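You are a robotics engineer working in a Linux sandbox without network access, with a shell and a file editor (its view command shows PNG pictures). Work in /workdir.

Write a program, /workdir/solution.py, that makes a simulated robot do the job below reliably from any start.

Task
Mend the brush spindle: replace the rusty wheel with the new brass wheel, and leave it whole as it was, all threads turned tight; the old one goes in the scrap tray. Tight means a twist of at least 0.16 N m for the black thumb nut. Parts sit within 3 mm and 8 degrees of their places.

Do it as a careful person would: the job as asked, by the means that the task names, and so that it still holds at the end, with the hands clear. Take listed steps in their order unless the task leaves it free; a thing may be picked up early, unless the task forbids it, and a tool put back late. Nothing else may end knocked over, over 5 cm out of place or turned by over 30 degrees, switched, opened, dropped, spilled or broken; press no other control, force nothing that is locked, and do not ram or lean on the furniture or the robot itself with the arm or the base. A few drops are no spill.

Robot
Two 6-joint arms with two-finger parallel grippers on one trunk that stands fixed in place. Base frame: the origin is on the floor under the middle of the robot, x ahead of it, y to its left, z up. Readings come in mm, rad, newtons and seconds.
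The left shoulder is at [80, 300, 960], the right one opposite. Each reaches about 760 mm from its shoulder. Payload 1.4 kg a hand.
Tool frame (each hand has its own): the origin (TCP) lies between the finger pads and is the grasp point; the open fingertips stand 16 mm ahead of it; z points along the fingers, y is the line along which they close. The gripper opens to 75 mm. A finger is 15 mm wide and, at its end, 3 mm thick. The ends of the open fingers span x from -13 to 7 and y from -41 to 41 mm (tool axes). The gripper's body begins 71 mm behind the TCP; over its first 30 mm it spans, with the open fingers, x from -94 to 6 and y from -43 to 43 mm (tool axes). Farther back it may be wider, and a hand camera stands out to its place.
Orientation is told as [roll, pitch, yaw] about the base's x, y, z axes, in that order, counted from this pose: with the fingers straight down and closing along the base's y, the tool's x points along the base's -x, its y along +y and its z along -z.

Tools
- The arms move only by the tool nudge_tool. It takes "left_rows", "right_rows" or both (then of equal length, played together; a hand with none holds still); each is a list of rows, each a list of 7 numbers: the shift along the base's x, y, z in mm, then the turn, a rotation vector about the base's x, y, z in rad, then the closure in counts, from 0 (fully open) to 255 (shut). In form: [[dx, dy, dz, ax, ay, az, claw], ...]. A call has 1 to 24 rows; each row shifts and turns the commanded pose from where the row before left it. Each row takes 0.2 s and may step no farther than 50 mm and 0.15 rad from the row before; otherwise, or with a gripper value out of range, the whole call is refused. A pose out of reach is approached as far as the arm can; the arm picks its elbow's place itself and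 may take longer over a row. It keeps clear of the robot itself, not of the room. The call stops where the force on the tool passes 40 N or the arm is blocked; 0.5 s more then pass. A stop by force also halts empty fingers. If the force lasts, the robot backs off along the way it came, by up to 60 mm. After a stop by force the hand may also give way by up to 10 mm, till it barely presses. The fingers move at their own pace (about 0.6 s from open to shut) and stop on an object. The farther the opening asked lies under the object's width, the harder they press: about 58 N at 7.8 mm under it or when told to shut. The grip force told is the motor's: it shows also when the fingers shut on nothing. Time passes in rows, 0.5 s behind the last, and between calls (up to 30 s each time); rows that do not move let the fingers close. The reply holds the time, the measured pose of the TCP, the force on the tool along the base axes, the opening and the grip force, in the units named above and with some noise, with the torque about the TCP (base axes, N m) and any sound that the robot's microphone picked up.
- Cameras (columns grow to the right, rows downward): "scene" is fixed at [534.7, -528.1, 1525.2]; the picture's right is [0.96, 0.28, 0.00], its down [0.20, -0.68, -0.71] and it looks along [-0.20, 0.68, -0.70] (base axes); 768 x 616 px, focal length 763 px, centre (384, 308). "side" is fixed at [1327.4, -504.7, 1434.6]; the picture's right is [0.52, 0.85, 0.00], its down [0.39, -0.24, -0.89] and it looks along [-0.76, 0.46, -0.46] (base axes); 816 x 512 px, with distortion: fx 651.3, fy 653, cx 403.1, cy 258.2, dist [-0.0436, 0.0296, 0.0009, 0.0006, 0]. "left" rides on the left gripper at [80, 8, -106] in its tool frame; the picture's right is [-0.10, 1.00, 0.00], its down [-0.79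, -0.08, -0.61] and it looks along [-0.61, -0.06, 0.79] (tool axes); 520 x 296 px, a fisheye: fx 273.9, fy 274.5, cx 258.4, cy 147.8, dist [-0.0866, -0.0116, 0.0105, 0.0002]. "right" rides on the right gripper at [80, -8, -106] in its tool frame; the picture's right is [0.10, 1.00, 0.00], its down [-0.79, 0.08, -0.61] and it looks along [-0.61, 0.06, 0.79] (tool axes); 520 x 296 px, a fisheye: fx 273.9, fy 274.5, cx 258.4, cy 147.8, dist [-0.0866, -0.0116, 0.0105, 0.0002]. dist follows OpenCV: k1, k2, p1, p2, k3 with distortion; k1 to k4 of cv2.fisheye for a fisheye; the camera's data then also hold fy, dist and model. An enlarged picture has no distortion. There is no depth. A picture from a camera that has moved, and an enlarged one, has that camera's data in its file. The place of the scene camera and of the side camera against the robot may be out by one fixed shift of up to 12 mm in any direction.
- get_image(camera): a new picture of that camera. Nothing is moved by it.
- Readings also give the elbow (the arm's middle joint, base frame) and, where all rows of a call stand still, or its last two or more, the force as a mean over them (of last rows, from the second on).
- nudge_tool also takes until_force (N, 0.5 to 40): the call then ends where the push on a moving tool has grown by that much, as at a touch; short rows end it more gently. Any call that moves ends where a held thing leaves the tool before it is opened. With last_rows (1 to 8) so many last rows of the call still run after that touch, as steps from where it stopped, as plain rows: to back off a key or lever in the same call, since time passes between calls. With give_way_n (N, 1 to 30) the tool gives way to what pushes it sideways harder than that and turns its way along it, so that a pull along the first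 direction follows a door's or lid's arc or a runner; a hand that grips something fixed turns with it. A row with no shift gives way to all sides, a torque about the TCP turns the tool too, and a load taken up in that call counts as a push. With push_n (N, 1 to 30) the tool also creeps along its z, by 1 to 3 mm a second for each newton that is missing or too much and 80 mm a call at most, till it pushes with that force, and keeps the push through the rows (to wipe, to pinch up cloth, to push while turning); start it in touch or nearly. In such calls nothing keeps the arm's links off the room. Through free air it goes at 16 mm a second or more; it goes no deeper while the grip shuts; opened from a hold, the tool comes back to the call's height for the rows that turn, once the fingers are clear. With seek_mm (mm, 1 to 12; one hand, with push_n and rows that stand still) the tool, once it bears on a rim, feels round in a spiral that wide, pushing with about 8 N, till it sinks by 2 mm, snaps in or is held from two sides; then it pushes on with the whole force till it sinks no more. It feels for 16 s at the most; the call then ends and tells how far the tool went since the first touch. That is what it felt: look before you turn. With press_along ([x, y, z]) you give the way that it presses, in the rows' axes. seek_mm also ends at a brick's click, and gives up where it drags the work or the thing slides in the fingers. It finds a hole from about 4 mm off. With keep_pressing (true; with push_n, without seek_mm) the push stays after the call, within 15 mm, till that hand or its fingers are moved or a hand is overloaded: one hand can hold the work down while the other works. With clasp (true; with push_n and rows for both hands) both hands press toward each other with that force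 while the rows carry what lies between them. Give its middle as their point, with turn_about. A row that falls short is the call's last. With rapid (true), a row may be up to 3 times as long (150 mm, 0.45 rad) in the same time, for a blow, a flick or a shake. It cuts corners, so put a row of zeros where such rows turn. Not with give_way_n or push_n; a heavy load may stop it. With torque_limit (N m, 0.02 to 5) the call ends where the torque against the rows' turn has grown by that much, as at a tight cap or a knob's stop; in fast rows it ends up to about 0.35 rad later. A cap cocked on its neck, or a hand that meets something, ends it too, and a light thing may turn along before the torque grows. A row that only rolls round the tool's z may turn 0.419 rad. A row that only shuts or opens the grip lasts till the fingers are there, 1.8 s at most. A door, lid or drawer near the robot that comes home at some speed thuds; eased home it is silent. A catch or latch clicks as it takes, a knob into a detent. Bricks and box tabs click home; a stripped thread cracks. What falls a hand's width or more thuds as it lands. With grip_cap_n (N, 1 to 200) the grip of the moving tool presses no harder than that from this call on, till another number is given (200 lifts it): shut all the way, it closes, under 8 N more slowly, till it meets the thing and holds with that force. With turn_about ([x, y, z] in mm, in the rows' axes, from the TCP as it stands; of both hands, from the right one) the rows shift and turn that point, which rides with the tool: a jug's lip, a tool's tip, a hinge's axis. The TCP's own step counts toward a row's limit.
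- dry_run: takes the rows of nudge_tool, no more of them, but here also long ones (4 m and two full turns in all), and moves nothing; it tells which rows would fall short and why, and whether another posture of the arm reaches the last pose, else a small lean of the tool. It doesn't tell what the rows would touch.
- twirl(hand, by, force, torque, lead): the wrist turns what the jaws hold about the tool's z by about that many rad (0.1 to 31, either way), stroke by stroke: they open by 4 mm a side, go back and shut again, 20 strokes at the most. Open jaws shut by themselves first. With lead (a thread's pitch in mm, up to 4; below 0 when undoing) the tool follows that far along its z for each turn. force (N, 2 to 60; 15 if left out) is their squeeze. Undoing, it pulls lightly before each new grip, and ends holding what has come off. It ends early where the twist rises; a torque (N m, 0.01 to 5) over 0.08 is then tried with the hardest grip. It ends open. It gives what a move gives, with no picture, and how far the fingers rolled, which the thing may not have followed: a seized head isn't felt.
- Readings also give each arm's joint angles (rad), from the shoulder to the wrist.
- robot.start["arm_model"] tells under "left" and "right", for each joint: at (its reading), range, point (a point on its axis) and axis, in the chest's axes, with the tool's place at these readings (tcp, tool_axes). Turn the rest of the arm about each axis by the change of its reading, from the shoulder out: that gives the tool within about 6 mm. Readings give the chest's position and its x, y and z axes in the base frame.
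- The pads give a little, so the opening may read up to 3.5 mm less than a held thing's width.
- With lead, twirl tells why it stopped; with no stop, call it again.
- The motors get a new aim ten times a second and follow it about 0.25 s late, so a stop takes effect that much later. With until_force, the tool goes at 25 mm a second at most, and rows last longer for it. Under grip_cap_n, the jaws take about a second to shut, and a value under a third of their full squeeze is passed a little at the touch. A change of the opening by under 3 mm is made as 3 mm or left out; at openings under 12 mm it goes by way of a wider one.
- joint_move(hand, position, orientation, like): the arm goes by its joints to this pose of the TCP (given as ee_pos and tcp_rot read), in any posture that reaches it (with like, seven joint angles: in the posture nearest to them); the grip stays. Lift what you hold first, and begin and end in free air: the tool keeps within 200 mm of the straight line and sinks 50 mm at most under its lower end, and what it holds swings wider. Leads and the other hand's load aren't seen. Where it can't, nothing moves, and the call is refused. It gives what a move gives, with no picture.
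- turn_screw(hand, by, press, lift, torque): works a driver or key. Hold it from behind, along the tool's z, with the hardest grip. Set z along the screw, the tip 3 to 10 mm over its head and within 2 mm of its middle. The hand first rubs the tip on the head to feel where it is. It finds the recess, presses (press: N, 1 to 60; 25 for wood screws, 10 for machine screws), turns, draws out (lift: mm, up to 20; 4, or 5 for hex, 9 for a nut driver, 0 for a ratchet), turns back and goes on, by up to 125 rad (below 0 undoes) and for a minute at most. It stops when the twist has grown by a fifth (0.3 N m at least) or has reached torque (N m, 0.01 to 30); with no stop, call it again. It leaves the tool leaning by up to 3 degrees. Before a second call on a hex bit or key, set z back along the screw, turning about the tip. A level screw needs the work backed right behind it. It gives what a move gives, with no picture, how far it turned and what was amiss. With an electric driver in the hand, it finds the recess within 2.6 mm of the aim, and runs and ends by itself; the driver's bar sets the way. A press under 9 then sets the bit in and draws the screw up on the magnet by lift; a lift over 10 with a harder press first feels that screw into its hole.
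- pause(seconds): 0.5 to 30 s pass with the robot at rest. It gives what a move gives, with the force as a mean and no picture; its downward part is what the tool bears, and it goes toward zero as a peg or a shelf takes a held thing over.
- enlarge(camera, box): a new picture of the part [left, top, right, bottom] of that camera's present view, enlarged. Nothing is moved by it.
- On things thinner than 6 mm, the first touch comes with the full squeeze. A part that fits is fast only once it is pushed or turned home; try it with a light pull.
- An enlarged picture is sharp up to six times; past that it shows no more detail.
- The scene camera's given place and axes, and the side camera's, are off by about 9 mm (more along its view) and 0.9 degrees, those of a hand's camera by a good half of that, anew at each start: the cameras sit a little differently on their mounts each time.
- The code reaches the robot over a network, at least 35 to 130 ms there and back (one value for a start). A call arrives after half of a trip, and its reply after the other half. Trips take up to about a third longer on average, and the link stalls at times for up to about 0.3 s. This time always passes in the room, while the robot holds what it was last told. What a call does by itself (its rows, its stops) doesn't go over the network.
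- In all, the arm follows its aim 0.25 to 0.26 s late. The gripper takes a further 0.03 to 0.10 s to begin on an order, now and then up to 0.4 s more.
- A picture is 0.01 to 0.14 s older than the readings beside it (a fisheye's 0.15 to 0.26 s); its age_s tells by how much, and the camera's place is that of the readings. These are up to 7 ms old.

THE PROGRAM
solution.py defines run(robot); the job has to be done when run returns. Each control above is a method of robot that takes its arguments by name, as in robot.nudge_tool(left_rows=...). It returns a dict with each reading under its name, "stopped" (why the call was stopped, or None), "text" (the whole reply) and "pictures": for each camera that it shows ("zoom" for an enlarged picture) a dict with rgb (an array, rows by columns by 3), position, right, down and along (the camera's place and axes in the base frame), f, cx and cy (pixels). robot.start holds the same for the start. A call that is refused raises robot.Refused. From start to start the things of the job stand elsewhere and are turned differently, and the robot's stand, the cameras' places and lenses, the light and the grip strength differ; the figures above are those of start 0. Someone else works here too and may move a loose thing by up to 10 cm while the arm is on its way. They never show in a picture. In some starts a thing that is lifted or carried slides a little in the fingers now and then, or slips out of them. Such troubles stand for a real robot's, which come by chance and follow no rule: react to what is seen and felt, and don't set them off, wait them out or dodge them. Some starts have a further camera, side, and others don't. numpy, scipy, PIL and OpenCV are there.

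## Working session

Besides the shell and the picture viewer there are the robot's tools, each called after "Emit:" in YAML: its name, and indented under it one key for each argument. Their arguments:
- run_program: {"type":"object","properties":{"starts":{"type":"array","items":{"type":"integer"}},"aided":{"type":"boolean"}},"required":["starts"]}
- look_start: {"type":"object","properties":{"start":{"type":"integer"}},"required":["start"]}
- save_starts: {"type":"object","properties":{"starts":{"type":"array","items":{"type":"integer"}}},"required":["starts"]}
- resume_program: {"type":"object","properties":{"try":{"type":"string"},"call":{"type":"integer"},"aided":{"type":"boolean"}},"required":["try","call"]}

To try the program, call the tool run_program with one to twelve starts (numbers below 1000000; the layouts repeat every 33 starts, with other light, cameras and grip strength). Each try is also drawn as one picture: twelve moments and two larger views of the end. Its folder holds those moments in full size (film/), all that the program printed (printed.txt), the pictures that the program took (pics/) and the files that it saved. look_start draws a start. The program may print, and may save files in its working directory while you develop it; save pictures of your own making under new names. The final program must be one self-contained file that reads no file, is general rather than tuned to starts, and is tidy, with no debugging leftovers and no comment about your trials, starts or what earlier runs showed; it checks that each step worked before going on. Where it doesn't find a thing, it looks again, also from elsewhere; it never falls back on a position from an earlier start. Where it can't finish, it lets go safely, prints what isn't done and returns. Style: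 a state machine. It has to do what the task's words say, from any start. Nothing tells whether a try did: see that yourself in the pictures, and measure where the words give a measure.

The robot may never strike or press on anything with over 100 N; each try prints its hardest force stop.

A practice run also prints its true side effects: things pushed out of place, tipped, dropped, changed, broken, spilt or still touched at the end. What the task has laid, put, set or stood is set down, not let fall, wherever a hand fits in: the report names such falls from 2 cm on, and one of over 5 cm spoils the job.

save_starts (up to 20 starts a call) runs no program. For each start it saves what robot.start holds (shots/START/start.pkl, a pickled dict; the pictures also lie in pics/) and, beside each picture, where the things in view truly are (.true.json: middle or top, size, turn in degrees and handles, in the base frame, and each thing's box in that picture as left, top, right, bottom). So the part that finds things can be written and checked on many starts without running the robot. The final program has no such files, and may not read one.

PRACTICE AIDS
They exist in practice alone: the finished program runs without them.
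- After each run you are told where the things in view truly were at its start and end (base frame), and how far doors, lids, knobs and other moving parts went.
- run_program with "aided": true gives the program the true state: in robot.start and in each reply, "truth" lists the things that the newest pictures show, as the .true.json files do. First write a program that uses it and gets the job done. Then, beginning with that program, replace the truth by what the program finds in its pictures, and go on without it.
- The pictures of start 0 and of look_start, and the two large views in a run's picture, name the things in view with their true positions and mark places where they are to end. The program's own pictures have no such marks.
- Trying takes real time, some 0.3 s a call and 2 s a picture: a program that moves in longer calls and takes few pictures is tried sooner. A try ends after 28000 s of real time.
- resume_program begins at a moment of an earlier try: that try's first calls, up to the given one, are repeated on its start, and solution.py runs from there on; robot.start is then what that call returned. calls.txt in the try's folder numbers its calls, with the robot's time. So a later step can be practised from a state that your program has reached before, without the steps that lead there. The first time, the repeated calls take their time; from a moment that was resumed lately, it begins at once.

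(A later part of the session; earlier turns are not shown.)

```bash
cd /workdir/dev && cat p3_arm.py
```

```text
# ---------------------------------------------------------------- the arms

JOINTS = [0, 1, 3, 4, 5, 6]
FULL_OPENING = 75.0
FINGERTIP = np.array([0.4, 0.0, 16.0])
FINGERTIP_HALF = 5.3
# A finger's outline as the hand camera sees it; y counts from its pad.
FINGER_LINES = [((-3.0, 0.06, 16), (4.0, 0.06, 16), -1),
                ((-8.16, -0.06, 12), (-21.98, 0.23, -3), -1),
                ((6.34, 3.24, 13), (6.37, 5.89, -2), 1)]
# A finger's sections: z, how far it reaches toward -x, its thickness.
FINGER_SECTIONS = [(16.5, -5.5, 3.5), (-4, -24, 7), (-30, -46, 19), (-55, -80, 31), (-71, -94, 36)]


class Setback(Exception):
    """A step did not work out; the job goes on from what is then seen."""


class Chain:
    """An arm's joints as robot.start describes them."""

    def __init__(self, start, side):
        model, chest = start['arm_model'][side], np.array(start['chest position'], float)
        self.at = np.array(model['at'])[JOINTS]
        self.low, self.high = np.array(model['range'])[JOINTS].T
        self.points = np.array(model['point'])[JOINTS] + chest
        self.axes = unit(np.array(model['axis'], float)[JOINTS])
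        u, _, v = np.linalg.svd(np.array(model['tool_axes']).T)
        self.tool = Pose(model['tcp'] + chest, u @ v)
        self.shoulder = np.r_[self.points[0, :2], chest[2]]

    def links(self, angles):
        R, shift, points, axes = np.eye(3), np.zeros(3), [], []
        for point, axis, change in zip(self.points, self.axes, angles - self.at):
            points.append(R @ point + shift)
            axes.append(R @ axis)
            R = R @ rotation(axis * change)
            shift = points[-1] - R @ point
        return Pose(shift, R) @ self.tool, np.array(points), np.array(axes)

    def pose(self, angles):
        return self.links(angles)[0]

    def heading(self, place):
        """Direction from the shoulder to a place."""
        return np.arctan2(*(place - self.shoulder)[1::-1])

    def solve(self, goal, seed=None):
        """Joint angles for a pose, their ranges aside; None where it lies too far."""
        if seed is None:
            seed = [self.heading(goal.p) * self.axes[0, 2], 0.6, 1.4, 1.0, np.pi / 2, 0]
        angles, weights = np.array(seed, float), np.array([1, 1, 1, 200, 200, 200])
        for _ in range(40):
            pose, points, axes = self.links(angles)
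            miss = pose.step_to(goal) * weights
            if np.linalg.norm(miss) < 0.02:
                return angles
            slopes = np.vstack([np.cross(axes, pose.p - points).T, 200 * axes.T])
            step = slopes.T @ np.linalg.solve(slopes @ slopes.T + 9 * np.eye(6), miss)
            angles += step * min(1, 0.5 / abs(step).max())
            angles[2] = max(angles[2], 0.1)
        return None


class Arm:
    """One arm, moved by true poses: it learns its joints' offsets and its camera's seat."""

    def __init__(self, robot, side):
        self.robot, self.side = robot, side
        self.chain = Chain(robot.start, side)
        self.offsets = np.zeros(6)
        self.lens = robot.start['pictures'][side]
        self.note(robot.start)
        self.told_mount = self.mount = self.reading.inverse() @ camera_pose(self.lens)
        self.aim = self.reading
        self.claw = 0
        self.drag = 3.0
        self.finger_matches = []

    def note(self, reply):
        side = self.side
        axes = Rotation.from_euler('xyz', reply[side + '_tcp_rot']).as_matrix() @ FINGERS_DOWN
        self.reading = Pose(reply[side + '_ee_pos'], axes)
        read = np.array(reply[side + '_joint angles'])[JOINTS]
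        solved = self.chain.solve(self.reading, read)
        self.angles = read if solved is None else solved
        self.opening = reply[side + '_opening']
        self.twist = reply[side + '_moment'][2]

    @property
    def pose(self):
        return self.chain.pose(self.angles + self.offsets)

    @property
    def tip(self):
        return self.pose.apply(FINGERTIP)

    @property
    def lag(self):
        """How far the tool stands above its command."""
        return self.reading.p[2] - self.aim.p[2]

    def room(self, goal):
        """How far (rad) the joints stay from their ends, and the elbow from straight, at a pose."""
        angles = self.chain.solve(goal)
        if angles is None:
            return -1.0
        angles = angles - self.offsets
        return min((angles - self.chain.low).min(), (self.chain.high - angles).min(), angles[2] - 0.4)

    def reaches(self, *goals):
        """Whether these poses are within the joints' ranges and clear of the robot itself."""
        if min(map(self.room, goals)) < 0.05:
            return False
        aims = [self.aim] + [self.chain.pose(self.chain.solve(goal) - self.offsets) for goal in goals]
        rows = [[*map(float, a.step_to(b)), self.claw] for a, b in zip(aims, aims[1:])]
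        return not self.robot.dry_run(**{self.side + '_rows': rows}).get(self.side + ' hand would fall short')

    # ---- moving

    def send(self, aims, **options):
        """Drives the motors through these read poses, one a row."""
        for first in range(0, len(aims), 24):
            rows = []
            for aim in aims[first:first + 24]:
                rows.append([*map(float, self.aim.step_to(aim)), self.claw])
                self.aim = aim
            reply = self.robot.nudge_tool(**{self.side + '_rows': rows}, **options)
            self.note(reply)
            if reply['stopped'] or np.linalg.norm(self.aim.p - self.reading.p) > 30:
                self.aim = self.reading
                raise Setback('the %s arm stopped short: %s' % (self.side, reply['stopped']))

    def follow(self, path):
        """Moves through true poses and comes to rest."""
        aims, last, angles = [], self.aim, self.angles + self.offsets
        for pose in path:
            angles = self.chain.solve(pose, angles)
            if angles is None:
                raise Setback('the %s arm does not reach' % self.side)
            aim = self.chain.pose(angles - self.offsets)
            step = last.step_to(aim)
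            count = int(max(np.linalg.norm(step[:3]) / 48, np.linalg.norm(step[3:]) / 0.147)) + 1
            aims += [last.changed(step * (k + 1) / count) for k in range(count)]
            last = aim
        self.send(aims + [last])

    def go(self, *goals, pace=30):
        """Moves along straight lines, pace mm a row."""
        corners = (self.pose,) + goals
        self.follow([pose for start, goal in zip(corners, goals) for pose in line(start, goal, pace)])

    def settle(self, goal, sideways=0.6, upright=1.5):
        """Works the sticking joints onto a pose in free air."""
        for attempt in range(12):
            miss, ease = self.pose.step_to(goal), 1 + max(attempt - 5, 0) / 6
            if np.linalg.norm(miss[:2]) < sideways * ease and abs(miss[2]) < upright * ease:
                return
            self.send([self.aim.changed(0.6 * miss)])

    def lower(self, goal, play=0.0):
        """Sinks onto a pose, steering back where it strays more than play from the upright through it.

        Ends, barely pressing, where something holds the tool up; gives the height that is left."""
        drags = []
        while True:
            miss, lag, height = self.pose.step_to(goal), self.lag, self.reading.p[2]
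            if miss[2] > -0.6:
                break
            drag = max(drags[-6:] + [self.drag] * (len(drags) < 3))
            if lag > drag + 6:
                self.send([self.aim.shifted(UP * (lag - drag))])
                break
            steer = 0.6 * unit(miss[:2]) * max(np.linalg.norm(miss[:2]) - play, 0) * (lag < drag + 3)
            sink = np.clip(-0.5 * miss[2], 1.5, 3.0)
            self.send([self.aim.changed(np.r_[steer, -sink, 0.4 * miss[3:]])])
            if height - self.reading.p[2] > 1.2:
                drags.append(min(lag, 10))
        if len(drags) >= 3:
            self.drag = max(drags[-6:])
        return -miss[2]

    def grip(self, opening, **options):
        self.claw = int(round(255 * (1 - np.clip(opening / FULL_OPENING, 0, 1))))
        self.send([self.aim], **options)

    # ---- seeing

    def look(self, points=None, margin=6):
        """A picture from the hand camera; given points, enlarged on them."""
        view = View(self.lens, self.pose @ self.mount)
        if points is None:
            return View(self.robot.get_image(camera=self.side)['pictures'][self.side], view.pose)
        return enlarged(self.robot, self.side, view, view.project(points), margin)

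    def finger_points(self, opening):
        """Corners of both fingers' sections in the tool frame."""
        return np.array([[[[x, side * y, z] for x in (7.5, back) for y in (opening / 2, opening / 2 + thick)]
                          for z, back, thick in FINGER_SECTIONS] for side in (1, -1)])

    def behind_fingers(self, view, points):
        """Which points the fingers, as they are now, hide from the hand camera."""
        mask = np.zeros(view.size[::-1], np.uint8)
        for finger in view.project(self.pose.apply(self.finger_points(self.opening))):
            for near, far in zip(finger, finger[1:]):
                corners = np.clip(np.vstack([near, far]), -5000, 5000).astype(np.int32)
                cv2.fillConvexPoly(mask, cv2.convexHull(corners), 1)
        return sample(cv2.dilate(mask, np.ones((7, 7))), view.project(points)) > 0

    # ---- calibration

    def measure_fingers(self):
        """Finds the camera's seat from the fingers' outlines, if they show."""
        pad, tool = self.opening / 2, self.pose
        edges = Edges()
        for side, (start, end, outward) in itertools.product((1, -1), FINGER_LINES):
            mirror = np.array([1, side, 1])
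            edges.add_line(np.add(start, [0, pad, 0]) * mirror, np.add(end, [0, pad, 0]) * mirror,
                           [0, side * outward, 0], BRIGHTER, 8, 14)
        view = self.look(tool.apply(edges.arrays()[0]), 22)
        fits = [Fit([view], lambda *_: edges, tool.shifted(tool.R @ [x, y, 0]), [6, 6, 6, 0.01, 0.01, 0.01],
                    (6, 3, 1.5, 0.7)) for x, y in ((0, 0), (7, 0), (-7, 0), (0, 6), (0, -6))]
        fit = max(fits, key=lambda fit: fit.count)
        if fit.share > 0.6 and min(fit.found(2), fit.found(5)) >= 5:
            self.mount = fit.pose.inverse() @ view.pose
            fit.matches[0].view = View(view.lens, Pose())
            self.finger_matches.append(fit.matches[0])

    def calibrate(self, sightings, spindle):
        """Fits the joints' offsets and the camera's seat to sightings of the upright spindle.

        A sighting is the joint angles and the spindle's pose against the camera. Gives the
        spindle's pose, or None where the sightings do not agree."""
        spread = np.array([0.035] * 6 + [4, 4, 4, 0.007, 0.007, 0.007] + [60, 60, 60, 1])
        middle = Pose(UP * 70)

        def unpack(x):
            place = Pose(spindle.p + x[12:15], rotation(UP * (spindle.yaw + x[15])))
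            return x[:6], self.told_mount.changed(x[6:12]), place

        def strains(x):
            offsets, mount, place = unpack(x)
            steps = [(self.chain.pose(angles + offsets) @ mount @ seen @ middle).step_to(place @ middle)
                     / [0.7, 0.7, 0.5, 0.003, 0.003, 0.003] for angles, seen in sightings]
            return np.concatenate(steps + [x / spread])

        def misses(x):
            camera = unpack(x)[1].inverse()
            return np.concatenate([strains(x)] + [m.misses(camera) / 2 for m in self.finger_matches])

        first = np.r_[self.offsets, self.told_mount.step_to(self.mount), np.zeros(4)]
        x = least_squares(misses, first, loss='soft_l1', f_scale=2, x_scale=spread).x
        if abs(strains(x)).max() > 4.5 and len(sightings) > 1:
            return None
        self.offsets, self.mount, place = unpack(x)
        return place


def enlarged(robot, camera, view, pixels, margin):
    """The enlarged part of a camera's view that holds these pixels."""
    low = np.clip(pixels.reshape(-1, 2).min(0) - margin, 0, view.size - 16)
    high = np.clip(pixels.reshape(-1, 2).max(0) + margin, low + 16, view.size)
    reply = robot.enlarge(camera=camera, box=[int(v) for v in (*low, *high)])
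    return View(reply['pictures']['zoom'], view.pose)
```

```bash
cd /workdir/dev && cat p5_hand.py
```

```text
# ---------------------------------------------------------------- what a hand can do

LEAST_TILT, MOST_TILT = 0.26, 0.76
HOVER, TRAVEL = 42.0, 145.0
CARRY_GRIP = 40
# Turn from the heading, slant of the sight line, height of the fingertips.
SPINDLE_VIEWS = [(0, 0.6, 190), (0.7, 0.62, 170), (-0.7, 0.62, 170), (0, 0.85, 160), (0, 0.42, 165),
                 (1.2, 0.6, 155), (-1.2, 0.6, 155)]
# Turn from the heading to the spindle, distance from the shoulder.
LOOKOUTS = [(0, 360), (0.6, 310), (-0.55, 400), (-0.1, 270), (-0.3, 520), (0.45, 480), (-1.0, 330)]


def hand_at(point, yaw, tilt):
    """The tool pose that brings the middle between the fingertips to a point."""
    axes = hand_axes(yaw, tilt)
    return Pose(point - axes @ FINGERTIP, axes)


class Hand(Arm):
    """An arm together with what it has seen of the bench, all in its own frame."""

    def __init__(self, robot, side):
        super().__init__(robot, side)
        self.spindle = self.bench = self.wood = None
        self.places = {}
        self.held = self.hold = None

    @property
    def tilt(self):
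        return np.arccos(-self.pose.R[2, 2])

    def hidden(self, view, points):
        """Which points the fingers and their load hide."""
        hidden = self.behind_fingers(view, points)
        return hidden | behind_discs(view, points, self.pose @ self.hold, self.held.discs) if self.held else hidden

    def covered(self, view, points):
        """Which points the hand or the spindle hides."""
        return self.hidden(view, points) | behind_discs(view, points, self.spindle, STACK_DISCS)

    # ---- ways and stances

    def clearance(self, pose, opening, others=()):
        """The least gap between the hand, with its load, and the spindle or the other parts."""
        corners = self.finger_points(opening)
        shares = np.linspace(0, 1, 4)[:, None, None, None, None]
        sections = corners[..., :2, :] + shares * (corners[..., 2:, :] - corners[..., :2, :])
        points = [sections, (sections[:, :, 1:] + sections[:, :, :-1]) / 2,
                  [[x, y, -71] for x in np.linspace(-94, 6, 6) for y in (-20, 0, 20)],
                  self.mount.p + circle(20, 0, 8), self.mount.p * [0.5, 1, 1], self.mount.p + [10, 0, 15]]
        if self.held:
            points.append(self.hold.apply(self.held.outline(0)))
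        points = pose.apply(np.vstack([np.reshape(group, (-1, 3)) for group in points]))
        local = self.spindle.inverse().apply(points)
        gaps = [(np.linalg.norm(np.maximum(abs(local[:, :2]) - PLATE_HALF, 0), axis=1), local[:, 2] - PLATE_TOP)]
        gaps += [(flat_distance(local, [0, 0]) - radius, local[:, 2] - top) for top, radius in STACK_DISCS]
        gaps += [(flat_distance(points, self.places[part]) - part.radius, local[:, 2] - part.height)
                 for part in others]
        return min(np.hypot(np.maximum(aside, 0), np.maximum(above, 0)).min() for aside, above in gaps)

    def raised(self, pose, height):
        return pose.shifted(UP * max(self.bench + height - pose.apply(FINGERTIP)[2], 0))

    def travel(self, goal):
        """Goes up, across as low as the spindle allows, and down."""
        for height in (HOVER, 75, 110, TRAVEL):
            start, end = self.raised(self.pose, height), self.raised(goal, height)
            if min(self.clearance(pose, self.opening) for pose in [start] + line(start, end, 15)) > 20:
                break
        if start.p[2] > self.pose.p[2] + 5:
            self.go(start, pace=10)
        self.go(end, goal)

    def retire(self):
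        """Draws back in front of its shoulder."""
        home = Pose(self.chain.shoulder + [220, 0, 40], hand_axes(0, 0.1))
        self.go(home) if self.bench is None else self.travel(home)

    def least_tilt(self, *points):
        """How far the fingers must tilt outward for their tips to reach these points."""
        for tilt in np.arange(LEAST_TILT, MOST_TILT + 0.2, 0.05):
            if min(self.room(hand_at(point, self.chain.heading(point), tilt)) for point in points) > 0.07:
                return tilt
        raise Setback('the %s arm does not reach that far' % self.side)

    def stance(self, place, opening, tilt, part=None):
        """A tool pose at a place on the bench that is in reach and keeps clear of all else."""
        others = [other for other in self.places if other is not part]
        ways = sorted(itertools.product(np.arange(min(tilt, MOST_TILT), MOST_TILT + 0.01, 0.1), np.arange(-4, 5) * 0.4),
                      key=lambda way: 3 * way[0] + abs(way[1]))
        poses = [hand_at(place + UP * 2, self.chain.heading(place) + turn, tilt) for tilt, turn in ways]
        for pose in sorted(poses, key=lambda pose: -min(self.clearance(pose, opening, others), 10)):
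            if self.reaches(pose.shifted(UP * HOVER), pose):
                return pose
        raise Setback('the %s hand finds no stance' % self.side)

    def viewpoint(self, point, turn=0.0, slant=0.6, height=TRAVEL + 10):
        """A pose in reach from which the camera sees a point short of the fingers, or None."""
        ways = sorted(itertools.product(np.arange(0.3, 1.2, 0.06), (0, 0.6, -0.6, 1.2, -1.2)),
                      key=lambda way: abs(way[0] - slant) + abs(way[1]) / 2)
        for slant, swing in ways:
            yaw = self.chain.heading(point) + turn + swing
            pose = hand_at(point + UP * height, yaw, max(slant - 0.36, 0))
            eye, ahead = (pose @ self.mount).p - point, rotation(UP * yaw)[:, 0]
            pose = pose.shifted(-ahead * (eye[2] * np.tan(slant) + eye @ ahead))
            if flat_distance(pose.p, self.chain.shoulder) > 170 and self.reaches(pose):
                return pose
        return None

    def lookouts(self, near=None):
        """Moves to one place after another to search from, and gives the view from each."""
        wishes = [] if near is None else [(near, 0, 0.55, 170)]
        for turn, distance in LOOKOUTS:
            way = rotation(UP * (self.chain.heading(self.spindle.p) + turn))[:, 0]
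            wishes.append((self.chain.shoulder * [1, 1, 0] + way * distance + UP * self.bench, 0, 0.5, 235))
        wishes += [(self.spindle.p, turn, 0.45, 200) for turn in (1.3, -1.3)]
        for wish in wishes:
            pose = self.viewpoint(*wish)
            if pose:
                self.travel(pose)
                yield self.look()

    # ---- the spindle

    def adopt_spindle(self, pose):
        """Takes a fit of the spindle as upright through the shaft's top, with the least turn."""
        yaw = pose.yaw if self.spindle is None else self.spindle.yaw + (
            (pose.yaw - self.spindle.yaw + np.pi / 2) % np.pi - np.pi / 2)
        self.spindle = Pose(pose.apply(UP * SHAFT_TOP) - UP * SHAFT_TOP, rotation(UP * yaw))

    def spot_spindle(self):
        """Searches the hand camera's and the fixed cameras' whole views for the spindle."""
        fixed = [name for name in ('scene', 'side') if name in self.robot.start['pictures']]
        for heading in (None, 0, -0.5, 0.5, -1.0, 1.0):
            if heading is not None:
                self.go(Pose(self.chain.shoulder + rotation(UP * heading) @ [250, 0, 60], hand_axes(heading, 0.2)))
            for camera in [self.side] + fixed:
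                view = self.look() if camera == self.side else View(
                    self.robot.get_image(camera=camera)['pictures'][camera])
                for patch in plate_patches(view)[:2]:
                    zoom = enlarged(self.robot, camera, view, patch, np.ptp(patch, axis=0).max() / 4)
                    span = np.ptp(zoom.project(view.pose.p + view.rays(patch)), axis=0).max()
                    fit = search_plate(zoom, span / np.linalg.norm(1.8 * PLATE_HALF))
                    if fit:
                        return self.adopt_spindle(fit.pose)
        raise Setback('the spindle is not in sight')

    def sight_spindle(self, *wish):
        """Views the whole plate from a viewpoint; gives the view and the plate's pose in it, or None."""
        pose = self.viewpoint(self.spindle.p, *wish)
        if pose is None:
            return None
        self.go(pose) if self.bench is None else self.travel(pose)
        view = self.look(self.spindle.apply(np.vstack([PLATE_HOLES * [1.35, 1.5, 1], circle(20, STACK_TOP)])), 8)
        fit = fit_plate(view, self.spindle, [4, 4, 4, 0.02, 0.02, 0.02], (4, 2, 1, 0.7), self.hidden)
        if fit.share < 0.7 or fit.count < 65:
            fit = search_plate(view, view.scale(self.spindle.p), self.hidden)
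        if fit is None:
            self.spot_spindle()
            return None
        flipped = np.cos(fit.pose.yaw - self.spindle.yaw) < 0
        self.adopt_spindle(fit.pose)
        return view, fit.pose @ Pose(R=rotation(UP * np.pi * flipped))

    def learn(self, count):
        """Views the spindle from several sides, and so learns its place and the arm's own errors."""
        sightings = []
        self.grip(FULL_OPENING)
        for wish in SPINDLE_VIEWS * 3:
            sighted = self.sight_spindle(*wish)
            if sighted is None:
                continue
            view, pose = sighted
            logs = Plan(view, pose.p, 120, 3, self.covered)
            hues = (logs.logs[..., [0, 2]] - logs.logs[..., 1:2])[logs.seen]
            self.wood = np.median(hues[(hues[:, 0] > 0.08) & (hues[:, 0] < 0.45)], axis=0)
            sightings.append((self.angles, view.pose.inverse() @ pose))
            if len(self.finger_matches) < 2:
                self.measure_fingers()
            while (spindle := self.calibrate(sightings, pose)) is None:
                del sightings[0]
            self.spindle = spindle
            if len(sightings) >= count and self.finger_matches:
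                self.bench = spindle.p[2]
                return
        raise Setback('the %s arm cannot measure the spindle' % self.side)

    def refind_spindle(self):
        """Takes a fresh look at the spindle from afar; gives the view."""
        for wish in SPINDLE_VIEWS:
            sighted = self.sight_spindle(*wish)
            if sighted:
                return sighted[0]
        raise Setback('the spindle is not in sight')

    def track_spindle(self):
        """Corrects the spindle's place from right above it; gives the view."""
        view = self.look(self.spindle.apply(np.vstack([PLATE_HOLES * [1.2, 1.3, 1], circle(22, STACK_TOP + 8)])))
        fit = fit_plate(view, self.spindle, [3, 3, 2, 0.002, 0.002, 0.03], (4, 2, 1, 0.7), self.hidden)
        trace('track', fit.count, round(fit.share, 2), self.spindle.step_to(fit.pose)[:3], fit.doubt[:3])
        if fit.share < 0.6 or fit.count < 25:
            raise Setback('the spindle is not where it was')
        self.adopt_spindle(fit.pose)
        return view

    def height_on_shaft(self, view, part):
        """The height of the part's lower face, where it is the topmost on the shaft; else None."""
        if part is NUT:
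            fits = [fit_part(view, NUT, self.spindle.shifted(UP * height), [0.1, 0.1, 4, 0.002, 0.002, 0], self.hidden)
                    for height in (102, 105, 108, 111)]
            fit = max(fits, key=lambda fit: fit.count if fit else 0)
            return fit and fit.pose.p[2] - self.spindle.p[2]
        shaft = [(height, 8) for height in range(62, 112, 4)]
        for height in np.arange(SHAFT_TOP + 2, part.seat - 1, -2):
            plan = Plan(view, self.spindle.p + UP * (height + part.height), part.radius, 1.5,
                        lambda view, points: self.hidden(view, points) | behind_discs(view, points, self.spindle, shaft))
            radius = flat_distance(plan.points, self.spindle.p)
            face = plan.seen & (radius > 9) & (radius < part.radius - 4)
            if face.sum() > 50 and (plan.tints(self.wood)[face] == part.tint).mean() > 0.8:
                trace('on shaft', part.name, height)
                return part.seat if height < part.seat + 9 else height - 4
        return None

    # ---- loose parts

    def sight_part(self, part, place):
        """The pose of a part that lies near a place, from an enlarged picture, or None."""
        view = self.look(place + part.outline(14))
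        plan = Plan(view, place + UP * part.height, part.radius + 30, 1, self.covered)
        for spot, lean in itertools.product(part_spots(plan, self.wood, part)[:2], (0.005, 0.3)):
            fit = fit_part(view, part, Pose(spot), [3, 3, 0.5 + 10 * lean, lean, lean, 0], self.behind_fingers)
            if fit:
                return fit.pose
        return None

    def spot_part(self, part, view):
        """Looks for a part in a wide view and notes its place; tells whether it is there."""
        centre = view.pose.p * [1, 1, 0] + UP * (self.bench + part.height)
        for spot in part_spots(Plan(view, centre, 450, 1.5, self.covered), self.wood, part)[:3]:
            taken = [flat_distance(spot, place) < 15 for other, place in self.places.items() if other is not part]
            pose = None if any(taken) and part.tint != GREY else self.sight_part(part, spot)
            if pose:
                self.places[part] = pose.p * [1, 1, 0] + UP * self.bench
                return True
        return False

    def find(self, part):
        if not any(self.spot_part(part, view) for view in self.lookouts(self.places.pop(part, None))):
            raise Setback('the %s is not in sight' % part.name)

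    def pick(self, part, tilt):
        """Takes a part up from the bench, with the fingertips right down on what it lies on."""
        opening = min(2 * part.radius + 16, FULL_OPENING)
        self.grip(opening)
        for attempt in range(4):
            if attempt or part not in self.places:
                self.find(part)
            place = self.places[part]
            stance = self.stance(place, opening, max(tilt, self.least_tilt(place, place + UP * HOVER)), part)
            self.travel(stance.shifted(UP * HOVER))
            seen = self.sight_part(part, place)
            if seen and flat_distance(seen.p, place) < 14:
                break
        else:
            raise Setback('the %s does not stay in its place' % part.name)
        for _ in range(3):
            self.lower(stance.shifted((seen.p - place) * [1, 1, 0] - UP * 20))
            floor = self.tip - UP * FINGERTIP_HALF * np.sin(self.tilt)
            seen = self.sight_part(part, floor)
            trace('touch', part.name, floor[2] - self.bench, seen and seen.p - floor)
            if seen is None or flat_distance(seen.p, floor) > 14:
                raise Setback('the %s is not between the fingers' % part.name)
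            if abs((seen.p - floor) * [1, 1, 0] @ self.pose.R / [2.2, 4, 9]).max() < 1:
                break
            self.go(self.pose.shifted(UP * 14), pace=7)
        self.clasp(part, seen.p[2])
        del self.places[part]
        self.go(self.pose.shifted(UP * HOVER), pace=8)
        self.check_hold()

    def clasp(self, part, height, force=CARRY_GRIP):
        """Shuts the fingers on a part whose lower face is at that height."""
        self.grip(0, grip_cap_n=force)
        self.send([self.aim] * 2)
        if abs(self.opening - 2 * part.radius + 1) > 2.5 + (part is not NUT):
            self.grip(2 * part.radius + 14)
            raise Setback('the fingers missed the %s' % part.name)
        self.held, self.hold = part, self.pose.inverse() @ Pose(self.tip * [1, 1, 0] + UP * height)

    def check_hold(self):
        """Measures how the load lies in the fingers; tells whether it could be seen."""
        part, guess = self.held, self.pose @ self.hold
        if self.opening < 2 * part.radius - 8:
            raise Setback('the %s has slipped out' % part.name)
        view = self.look(guess.apply(part.outline(10)))
        plan = Plan(view, guess.p + UP * part.height, part.radius + 22, 1, self.behind_fingers)
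        spots = [guess.p] + list(part_spots(plan, self.wood, part)[:2])
        for rock in (0, 0.25, -0.25, 0.5, -0.5):
            axes = rotation(self.pose.R[:, 1] * rock) @ guess.R
            starts = [Pose(spot + (guess.R - axes)[:, 2] * part.height, axes) for spot in spots]
            fits = [fit_part(view, part, start, [4, 4, 4, 0.15, 0.15, 0.15], self.behind_fingers) for start in starts]
            if any(fits):
                fit = max(filter(None, fits), key=lambda fit: fit.count)
                trace('hold', part.name, fit.found(0), fit.found(1), guess.step_to(fit.pose)[:3], np.degrees(fit.pose.lean))
                self.hold = self.pose.inverse() @ fit.pose
                return True
        trace('hold', part.name, 'not seen')
        return False

    def carrying(self, point, turn=0.0):
        """The tool pose that has the load stand upright on a point."""
        axes = hand_axes(self.chain.heading(point) + turn, 0)
        axes = righting(axes @ self.hold.R[:, 2]) @ axes
        return Pose(point - axes @ self.hold.p, axes)

    def put(self, place, stance, gap):
        """Sets the load down on a place and opens the fingers by gap; gives whether it stood firm there."""
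        part = self.held
        self.travel(stance.shifted(UP * HOVER))
        self.check_hold()
        self.lower(stance.shifted((place - (stance @ self.hold).p) * [1, 1, 0] - UP * 16))
        rest = self.pose @ self.hold
        height = min(rest.apply(part.outline(0))[:, 2].min(), self.tip[2]) - place[2]
        trace('put', part.name, height, rest.p - place)
        if height > 8:
            self.go(self.pose.shifted(UP * HOVER), pace=10)
            return False
        self.places[part] = rest.p * [1, 1, 0] + UP * place[2]
        self.let_go(gap)
        self.go(self.pose.shifted(UP * HOVER), pace=10)
        return True

    def let_go(self, gap=14):
        self.grip(2 * self.held.radius + gap)
        self.held = None
```

```bash
cd /workdir/dev && cat p6_job.py
```

```text
# ---------------------------------------------------------------- the job

OLD_STACK = [RUSTY_WHEEL, RED_WHEEL, FLANGE, NUT]
NEW_STACK = [BRASS_WHEEL, RED_WHEEL, FLANGE, NUT]
GRIP_DEPTH = {RUSTY_WHEEL: 1.5, BRASS_WHEEL: 1.5, RED_WHEEL: 3.8, FLANGE: 2.8, NUT: 5.0}
SWING = 1.55
TWIST_GRIP = 30
TIGHT = 0.16
MOST_SETBACKS = 14


class Job:
    """The state machine: each state does one step and gives the next state."""

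    def __init__(self, robot):
        self.left, self.right = Hand(robot, 'left'), Hand(robot, 'right')
        self.stack = list(OLD_STACK)
        self.board = self.board_centre = self.tray = None
        self.scrapped = self.tight = self.regrip = False
        self.setbacks = 0

    def run(self, state=None):
        state = state or self.choose
        while state:
            try:
                trace('STATE', state.__name__, job=self)
                state = state()
            except (Setback, self.left.robot.Refused) as setback:
                print('Setback:', setback)
                self.setbacks += 1
                state = self.recover if self.setbacks <= MOST_SETBACKS else self.give_up

    def choose(self):
        if self.board is None:
            return self.survey
        if self.right.held:
            return self.lay_in_tray
        if self.left.held:
            wanted = RUSTY_WHEEL not in self.stack and self.left.held is NEW_STACK[len(self.stack)]
            return self.mount if wanted and not self.regrip else self.park
        if RUSTY_WHEEL in self.stack:
            return self.unscrew if NUT in self.stack else self.take_off
        if not self.scrapped:
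            return self.take_scrap
        if len(self.stack) < len(NEW_STACK):
            return self.fetch
        return self.finish if self.tight else self.tighten

    # ---- getting to know the bench

    def survey(self):
        hand = self.left
        self.right.retire()
        hand.spot_spindle()
        hand.learn(7)
        trace('learnt', hand.spindle.p, np.degrees(hand.offsets), hand.told_mount.step_to(hand.mount)[:3], hand.wood)
        self.board_centre, self.board = hand.spindle.p, False
        for view in itertools.islice(hand.lookouts(), 3):
            self.map_board(view)
            if BRASS_WHEEL not in hand.places:
                hand.spot_part(BRASS_WHEEL, view)
        return self.choose

    def map_board(self, view):
        """Notes where the view shows bare wood; gives the cells and how far each lies from all else."""
        plan = Plan(view, self.board_centre, 480, 4, self.left.covered)
        self.board = np.where(plan.seen, plan.tints(self.left.wood) == WOOD, self.board)
        return plan.points, 4 * ndimage.distance_transform_edt(ndimage.median_filter(self.board, 3))

    def free_place(self, part, cells, space):
        """A free place on the board: for the rusty wheel near the right arm, else near the spindle."""
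        hand = self.left
        for other, place in hand.places.items():
            space = np.minimum(space, flat_distance(cells, place) - other.radius - 12)
        from_spindle, from_shoulder = (flat_distance(cells, p) for p in (hand.spindle.p, hand.chain.shoulder))
        if part is RUSTY_WHEEL:
            cost = flat_distance(cells, self.right.chain.shoulder) - 1.5 * np.minimum(space, 62)
        else:
            cost = from_spindle + 0.3 * from_shoulder - 2 * np.minimum(space, 66)
        cost = cost + 3 * np.maximum(150 - from_spindle, 0) + 3 * np.maximum(260 - from_shoulder, 0)
        cost[space < part.radius + 14] = np.inf
        while np.isfinite(cost.min()):
            place = cells.reshape(-1, 3)[cost.argmin()]
            if hand.room(hand_at(place + UP * HOVER, hand.chain.heading(place), hand.tilt)) > 0.08:
                return place
            cost[flat_distance(cells, place) < 12] = np.inf
        raise Setback('there is no room for the %s' % part.name)

    # ---- taking apart

    def shaft_pose(self, height, turn=0.0):
        """The left tool's pose with the fingertips at a height on the spindle's axis."""
        hand = self.left
        tilt = hand.least_tilt(hand.spindle.p + UP * TRAVEL)
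        return hand_at(hand.spindle.p + UP * height, hand.chain.heading(hand.spindle.p) + turn, tilt)

    def straddle(self, part, turn=0.0):
        """Brings the open fingers round the topmost part; gives the part's height."""
        hand = self.left
        hand.grip(2 * part.radius + 14)
        if flat_distance(hand.tip, hand.spindle.p) < 6 and part is NUT and hand.tip[2] < hand.bench + STACK_TOP:
            hand.go(self.shaft_pose(hand.tip[2] - hand.spindle.p[2], turn))
        else:
            hand.travel(self.shaft_pose(TRAVEL, turn))
        height = hand.height_on_shaft(hand.track_spindle(), part)
        if height is None:
            raise Setback('the %s is not on the shaft' % part.name)
        goal = self.shaft_pose(height + GRIP_DEPTH[part], turn)
        if hand.pose.p[2] > goal.p[2] + 25:
            hand.go(goal.shifted(UP * 18), pace=10)
        if hand.pose.p[2] > goal.p[2] + 5 and hand.lower(goal.shifted(UP)) > 4:
            raise Setback('the fingers do not get round the %s' % part.name)
        hand.settle(goal, 0.8)
        return height

    def twist(self, start, end):
        """Turns the gripped nut about the shaft, along its thread."""
        hand = self.left
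        centre, grip = hand.spindle.p * [1, 1, 0] + UP * hand.tip[2], hand.pose
        tilt, heading = hand.tilt, hand.chain.heading(hand.spindle.p)
        turns = np.linspace(start, end, int(abs(end - start) / 0.14) + 2)[1:]
        hand.follow([hand_at(centre + UP * (turn - start) * PITCH / (2 * np.pi), heading + turn, tilt) for turn in turns])

    def comes_off(self):
        """Pulls lightly on the gripped nut; where it does not follow alone, eases off again."""
        hand = self.left
        aim, low, base = hand.aim, hand.tip[2], hand.spindle.p[2]
        while hand.tip[2] < low + 3 and -hand.lag < hand.drag + 5:
            hand.send([hand.aim.shifted(UP * 2)])
        trace('pull', hand.tip[2] - low, hand.lag, hand.drag)
        if hand.tip[2] >= low + 3:
            hand.track_spindle()
            if hand.spindle.p[2] < base + 1.5:
                return True
            hand.lower(hand.pose.shifted(UP * (low - hand.tip[2])))
        else:
            hand.send([aim])
        return False

    def unscrew(self):
        hand, heights = self.left, []
        for _ in range(18):
            height = self.straddle(NUT, -SWING)
            heights.append(height)
            stuck = len(heights) > 2 and height < min(heights[-3] + 0.6, SHAFT_TOP - 2)
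            hand.clasp(NUT, hand.spindle.p[2] + height, TWIST_GRIP * (1 + stuck))
            self.twist(-SWING, SWING)
            trace('stroke', round(height, 2), hand.twist, hand.tip - hand.spindle.p)
            if height + SWING * PITCH / np.pi > SHAFT_TOP - 0.5 and self.comes_off():
                return self.lift_off
            hand.let_go()
        raise Setback('the nut does not come off')

    def take_off(self):
        hand, part = self.left, self.stack[-1]
        height = self.straddle(part)
        hand.clasp(part, hand.spindle.p[2] + height)
        return self.lift_off

    def lift_off(self):
        hand = self.left
        self.stack.pop()
        top = hand.raised(hand.pose, TRAVEL)
        hand.go(top.shifted((hand.spindle.p - (hand.pose @ hand.hold).p) * [1, 1, 0]), pace=6)
        hand.check_hold()
        hand.track_spindle()
        return self.choose

    def park(self):
        hand, part = self.left, self.left.held
        tilt = hand.tilt
        place = self.free_place(part, *self.map_board(hand.look()))
        for _ in range(3):
            stance = hand.stance(place, 2 * part.radius + 14, tilt)
            stance = stance.shifted(UP * (place[2] - (stance @ hand.hold).p[2]))
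            hand.travel(stance.shifted(UP * 100))
            cells, space = self.map_board(hand.look())
            if space.ravel()[flat_distance(cells, place).argmin()] > part.radius + 10 and hand.put(place, stance, 14):
                self.regrip = False
                return self.choose
            space[flat_distance(cells, place) < 50] = 0
            place = self.free_place(part, cells, space)
        raise Setback('the %s cannot be set down' % part.name)

    # ---- the scrap

    def sight_tray(self, view, near=None):
        hand = self.right
        centre = (view.pose.p if near is None else near) * [1, 1, 0] + UP * hand.bench
        return find_tray(view, centre, 520 if near is None else 200, hand.wood, hand.hidden)

    def find_tray(self):
        hand = self.right
        for view in hand.lookouts(self.tray):
            place = self.sight_tray(view)
            pose = None if place is None else hand.viewpoint(place, 0, 0.7, 130)
            if pose:
                hand.travel(pose)
                self.tray = self.sight_tray(hand.look(), place)
                if self.tray is not None:
                    trace('tray', self.tray)
                    return
        raise Setback('the scrap tray is not in sight')

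    def take_scrap(self):
        hand = self.right
        self.left.retire()
        if hand.bench is None:
            hand.spindle = self.left.spindle
            hand.learn(4)
            trace('learnt', hand.spindle.p, np.degrees(hand.offsets), hand.told_mount.step_to(hand.mount)[:3], hand.wood)
        for part, place in self.left.places.items():
            hand.places.setdefault(part, (hand.spindle @ self.left.spindle.inverse()).apply(place))
        self.left.places.pop(RUSTY_WHEEL, None)
        if self.tray is None:
            self.find_tray()
        hand.pick(RUSTY_WHEEL, hand.least_tilt(self.tray, self.tray + UP * HOVER) - 0.05)
        return self.choose

    def lay_in_tray(self):
        hand = self.right
        stance = self.tray_stance()
        hand.travel(stance.shifted(UP * 70 - rotation(UP * hand.chain.heading(self.tray))[:, 0] * 50))
        place = self.sight_tray(hand.look(), self.tray)
        trace('tray again', place)
        if place is None:
            self.find_tray()
            return self.lay_in_tray
        moved, self.tray = flat_distance(place, self.tray) > 15, place
        if moved:
            return self.lay_in_tray
        if not hand.put(place, self.tray_stance(), 8):
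            raise Setback('the rusty wheel does not go into the tray')
        return self.check_scrap

    def tray_stance(self):
        hand = self.right
        tilt = max(hand.tilt, hand.least_tilt(self.tray, self.tray + UP * HOVER))
        stance = hand_at(self.tray, hand.chain.heading(self.tray), tilt)
        return stance.shifted(self.tray - (stance @ hand.hold).p)

    def check_scrap(self):
        hand = self.right
        hand.grip(FULL_OPENING)
        hand.travel(hand.viewpoint(self.tray, 0, 0.7, 130) or hand.pose)
        tray, wheel = self.sight_tray(hand.look(), self.tray), hand.sight_part(RUSTY_WHEEL, hand.places[RUSTY_WHEEL])
        trace('scrap', tray, wheel and wheel.p)
        if tray is None or wheel is None or flat_distance(tray, wheel.p) > 32 or wheel.lean > 0.15:
            self.tray = tray
            raise Setback('the rusty wheel does not lie in the tray')
        self.scrapped = True
        hand.retire()
        return self.choose

    # ---- putting together

    def fetch(self):
        hand = self.left
        hand.pick(NEW_STACK[len(self.stack)], hand.least_tilt(hand.spindle.p + UP * TRAVEL))
        return self.choose

    def mount(self):
        hand, part = self.left, self.left.held
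        turn = SWING if part is NUT else 0
        hand.travel(hand.carrying(hand.spindle.p + UP * TRAVEL, turn))
        hand.track_spindle()
        seen = hand.check_hold()
        tip = hand.hold.inverse().apply(FINGERTIP)
        if not seen or (hand.pose @ hand.hold).lean > 0.14 or np.hypot(*tip[:2]) > 5 or not 0 < tip[2] < 7:
            self.regrip = True
            raise Setback('the %s has slid in the fingers' % part.name)
        seat = SHAFT_TOP - 2 if part is NUT else part.seat
        for shift in [np.zeros(3)] + list(circle(1.2, 0, 4)) + list(circle(2.2, 0, 7)):
            def pose(height):
                return hand.carrying(hand.spindle.p + shift + UP * height, turn)
            hand.lower(pose(SHAFT_TOP + 3))
            trace('over', hand.pose.step_to(pose(SHAFT_TOP + 3))[:3])
            left = hand.lower(pose(seat - 6), 0.4) - 6
            trace('down', part.name, round(left, 1), hand.pose.step_to(pose(seat))[:3], hand.drag)
            if left < (1.5 if part is NUT else 3):
                break
            hand.go(pose(SHAFT_TOP + 18), pace=8)
            hand.check_hold()
        else:
            raise Setback('the %s does not go onto the shaft' % part.name)
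        if part is NUT:
            return self.start_thread
        hand.let_go()
        self.stack.append(part)
        hand.go(self.shaft_pose(TRAVEL), pace=10)
        if hand.height_on_shaft(hand.track_spindle(), part) != part.seat:
            raise Setback('the %s is not on its seat' % part.name)
        return self.choose

    def start_thread(self):
        hand = self.left
        self.twist(SWING, -SWING)
        trace('started', hand.twist, (hand.pose @ hand.hold).p - hand.spindle.p)
        if self.comes_off():
            raise Setback('the nut has not caught the thread')
        hand.let_go()
        self.stack.append(NUT)
        return self.choose

    def tighten(self):
        hand, idle = self.left, []
        for _ in range(20):
            height = self.straddle(NUT, SWING)
            hand.clasp(NUT, hand.spindle.p[2] + height, TWIST_GRIP)
            near = height < NUT.seat + 1.3
            turns, twists = np.linspace(SWING, -SWING, 16 if near else 4), []
            for start, end in zip(turns, turns[1:]):
                self.twist(start, end)
                twists.append(hand.twist)
                if near and sum(twist > np.median(idle or [0.08]) + TIGHT for twist in twists) >= 3:
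                    self.tight = True
                    break
            trace('stroke', round(height, 2), np.array(twists), hand.tip - hand.spindle.p)
            idle += [] if near else twists
            hand.let_go()
            if self.tight:
                return self.choose
        raise Setback('the nut does not get tight')

    def finish(self):
        hand = self.left
        hand.go(self.shaft_pose(TRAVEL), pace=10)
        height = hand.height_on_shaft(hand.track_spindle(), NUT)
        trace('final', height)
        if height is None or abs(height - NUT.seat) > 1:
            self.tight = False
            raise Setback('the nut is not on its seat')
        hand.retire()
        print('The spindle is mended and the rusty wheel lies in the scrap tray.')
        return None

    # ---- when a step fails

    def recover(self):
        return None

    def give_up(self):
        return None


def run(robot):
    Job(robot).run()
```

```bash
cd /workdir/runs/010_start0 && ls && sed -n 1,200p printed.txt | cut -c1-200
```

```text
calls.txt
film
film.png
log.pkl
pics
printed.txt
solution.py
== 0 t=0 survey ['rusty', 'red', 'flange', 'nut'] None
   27 learnt [451.46 213.6  747.64] [ 0.   -0.11  0.18 -1.64 -3.26  3.77] [-1.16  4.13  1.18] [ 0.24 -0.31]
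== 37 t=32 unscrew ['rusty', 'red', 'flange', 'nut'] None
   40 track 96 1.0 [-0.88 -0.65  0.14] [0.06 0.08 0.14]
   52 stroke 101.37 -0.05 [  0.65   3.4  105.99]
   56 track 97 1.0 [0.16 0.27 0.03] [0.07 0.08 0.12]
   60 stroke 102.35 -0.05 [  0.18   0.73 107.99]
   64 track 97 1.0 [ 0.06 -0.02 -0.05] [0.07 0.08 0.13]
   70 stroke 103.11 -0.09 [  0.21   0.49 108.73]
   74 track 97 1.0 [-0.   -0.03  0.04] [0.07 0.08 0.13]
   81 stroke 103.79 -0.03 [  0.19   0.12 110.22]
   85 track 97 1.0 [ 0.12 -0.1  -0.04] [0.07 0.08 0.13]
   91 stroke 104.55 -0.05 [ -0.22   1.29 108.72]
   95 track 97 1.0 [-0.39 -0.3   0.19] [0.07 0.08 0.12]
   100 stroke 105.26 -0.03 [  0.47  -0.11 111.87]
   104 track 97 1.0 [ 0.33  0.39 -0.26] [0.07 0.08 0.13]
   109 stroke 105.95 -0.07 [ -0.39   0.01 111.73]
   113 track 97 1.0 [-0.04 -0.18 -0.14] [0.07 0.08 0.13]
   118 stroke 106.71 -0.03 [ -0.29  -0.4  112.96]
   122 track 97 1.0 [-0.11 -0.73  0.19] [0.07 0.08 0.13]
   128 stroke 107.48 -0.06 [  0.5    1.04 112.35]
   132 track 97 1.0 [0.24 0.22 0.03] [0.07 0.08 0.13]
   137 stroke 108.14 0.03 [  0.62   1.45 113.67]
   141 track 97 1.0 [-0.1   0.1   0.13] [0.06 0.08 0.12]
   146 stroke 108.92 -0.01 [  0.68   0.9  116.28]
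   150 pull 4.47 -1.77 2.91
   151 track 97 1.0 [0.26 0.58 0.17] [0.07 0.08 0.13]
== 151 t=228 lift_off ['rusty', 'red', 'flange', 'nut'] nut
   153 hold nut 48 22 [ 0.46  0.16 -0.12] 1.46
   154 track 97 1.0 [-0.14  0.18 -0.01] [0.07 0.08 0.14]
== 154 t=230 park ['rusty', 'red', 'flange'] nut
   160 hold nut 48 18 [-0.64  0.08  0.38] 1.55
   179 put nut -1.14 [ 0.15  0.34 -0.52]
== 181 t=254 take_off ['rusty', 'red', 'flange'] None
   185 track 85 1.0 [ 1.57 -1.27 -0.22] [0.09 0.06 0.18]
   185 on shaft flange 96.0
== 197 t=272 lift_off ['rusty', 'red', 'flange'] flange
   199 hold flange 33 33 [-1.3   0.2  -0.35] 0.22
   200 track 86 1.0 [0.   0.33 0.25] [0.09 0.06 0.17]
== 200 t=274 park ['rusty', 'red'] flange
   206 hold flange 35 34 [-0.39  0.    0.29] 0.57
   224 put flange 0.5 [-0.15  0.3   0.57]
== 226 t=297 take_off ['rusty', 'red'] None
   230 track 77 1.0 [ 0.26 -0.13 -0.48] [0.1  0.07 0.19]
   230 on shaft red wheel 84.0
== 241 t=314 lift_off ['rusty', 'red'] red wheel
   243 hold red wheel 48 32 [-1.73  0.3  -0.26] 0.13
   244 track 84 1.0 [0.03 0.57 0.47] [0.09 0.06 0.18]
== 244 t=317 park ['rusty'] red wheel
   250 hold red wheel 48 30 [0.05 0.04 0.02] 0.7
   269 put red wheel 1.77 [ 0.77 -1.74  1.94]
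== 271 t=340 take_off ['rusty'] None
   275 track 78 1.0 [ 0.01  0.35 -0.19] [0.1  0.06 0.19]
   275 on shaft rusty wheel 70.0
== 286 t=358 lift_off ['rusty'] rusty wheel
   288 hold rusty wheel 48 0 [ 0.01 -0.06 -0.42] 0.04
   289 track 85 1.0 [0.12 0.08 0.2 ] [0.09 0.06 0.18]
== 289 t=362 park [] rusty wheel
   295 hold rusty wheel 47 0 [-1.06 -0.28  1.49] 3.47
   313 put rusty wheel 2.68 [-0.35  0.04  4.36]
== 315 t=384 take_scrap [] None
   332 learnt [433.44 226.85 751.83] [-0.    0.    0.35  2.99  0.15 -1.56] [ 1.42  3.07 -0.08] [ 0.26 -0.35]
   338 tray [530.5  -82.27 746.83]
   370 touch rusty wheel 1.13 None
Setback: the rusty wheel is not between the fingers
== 370 t=436 recover [] None
```

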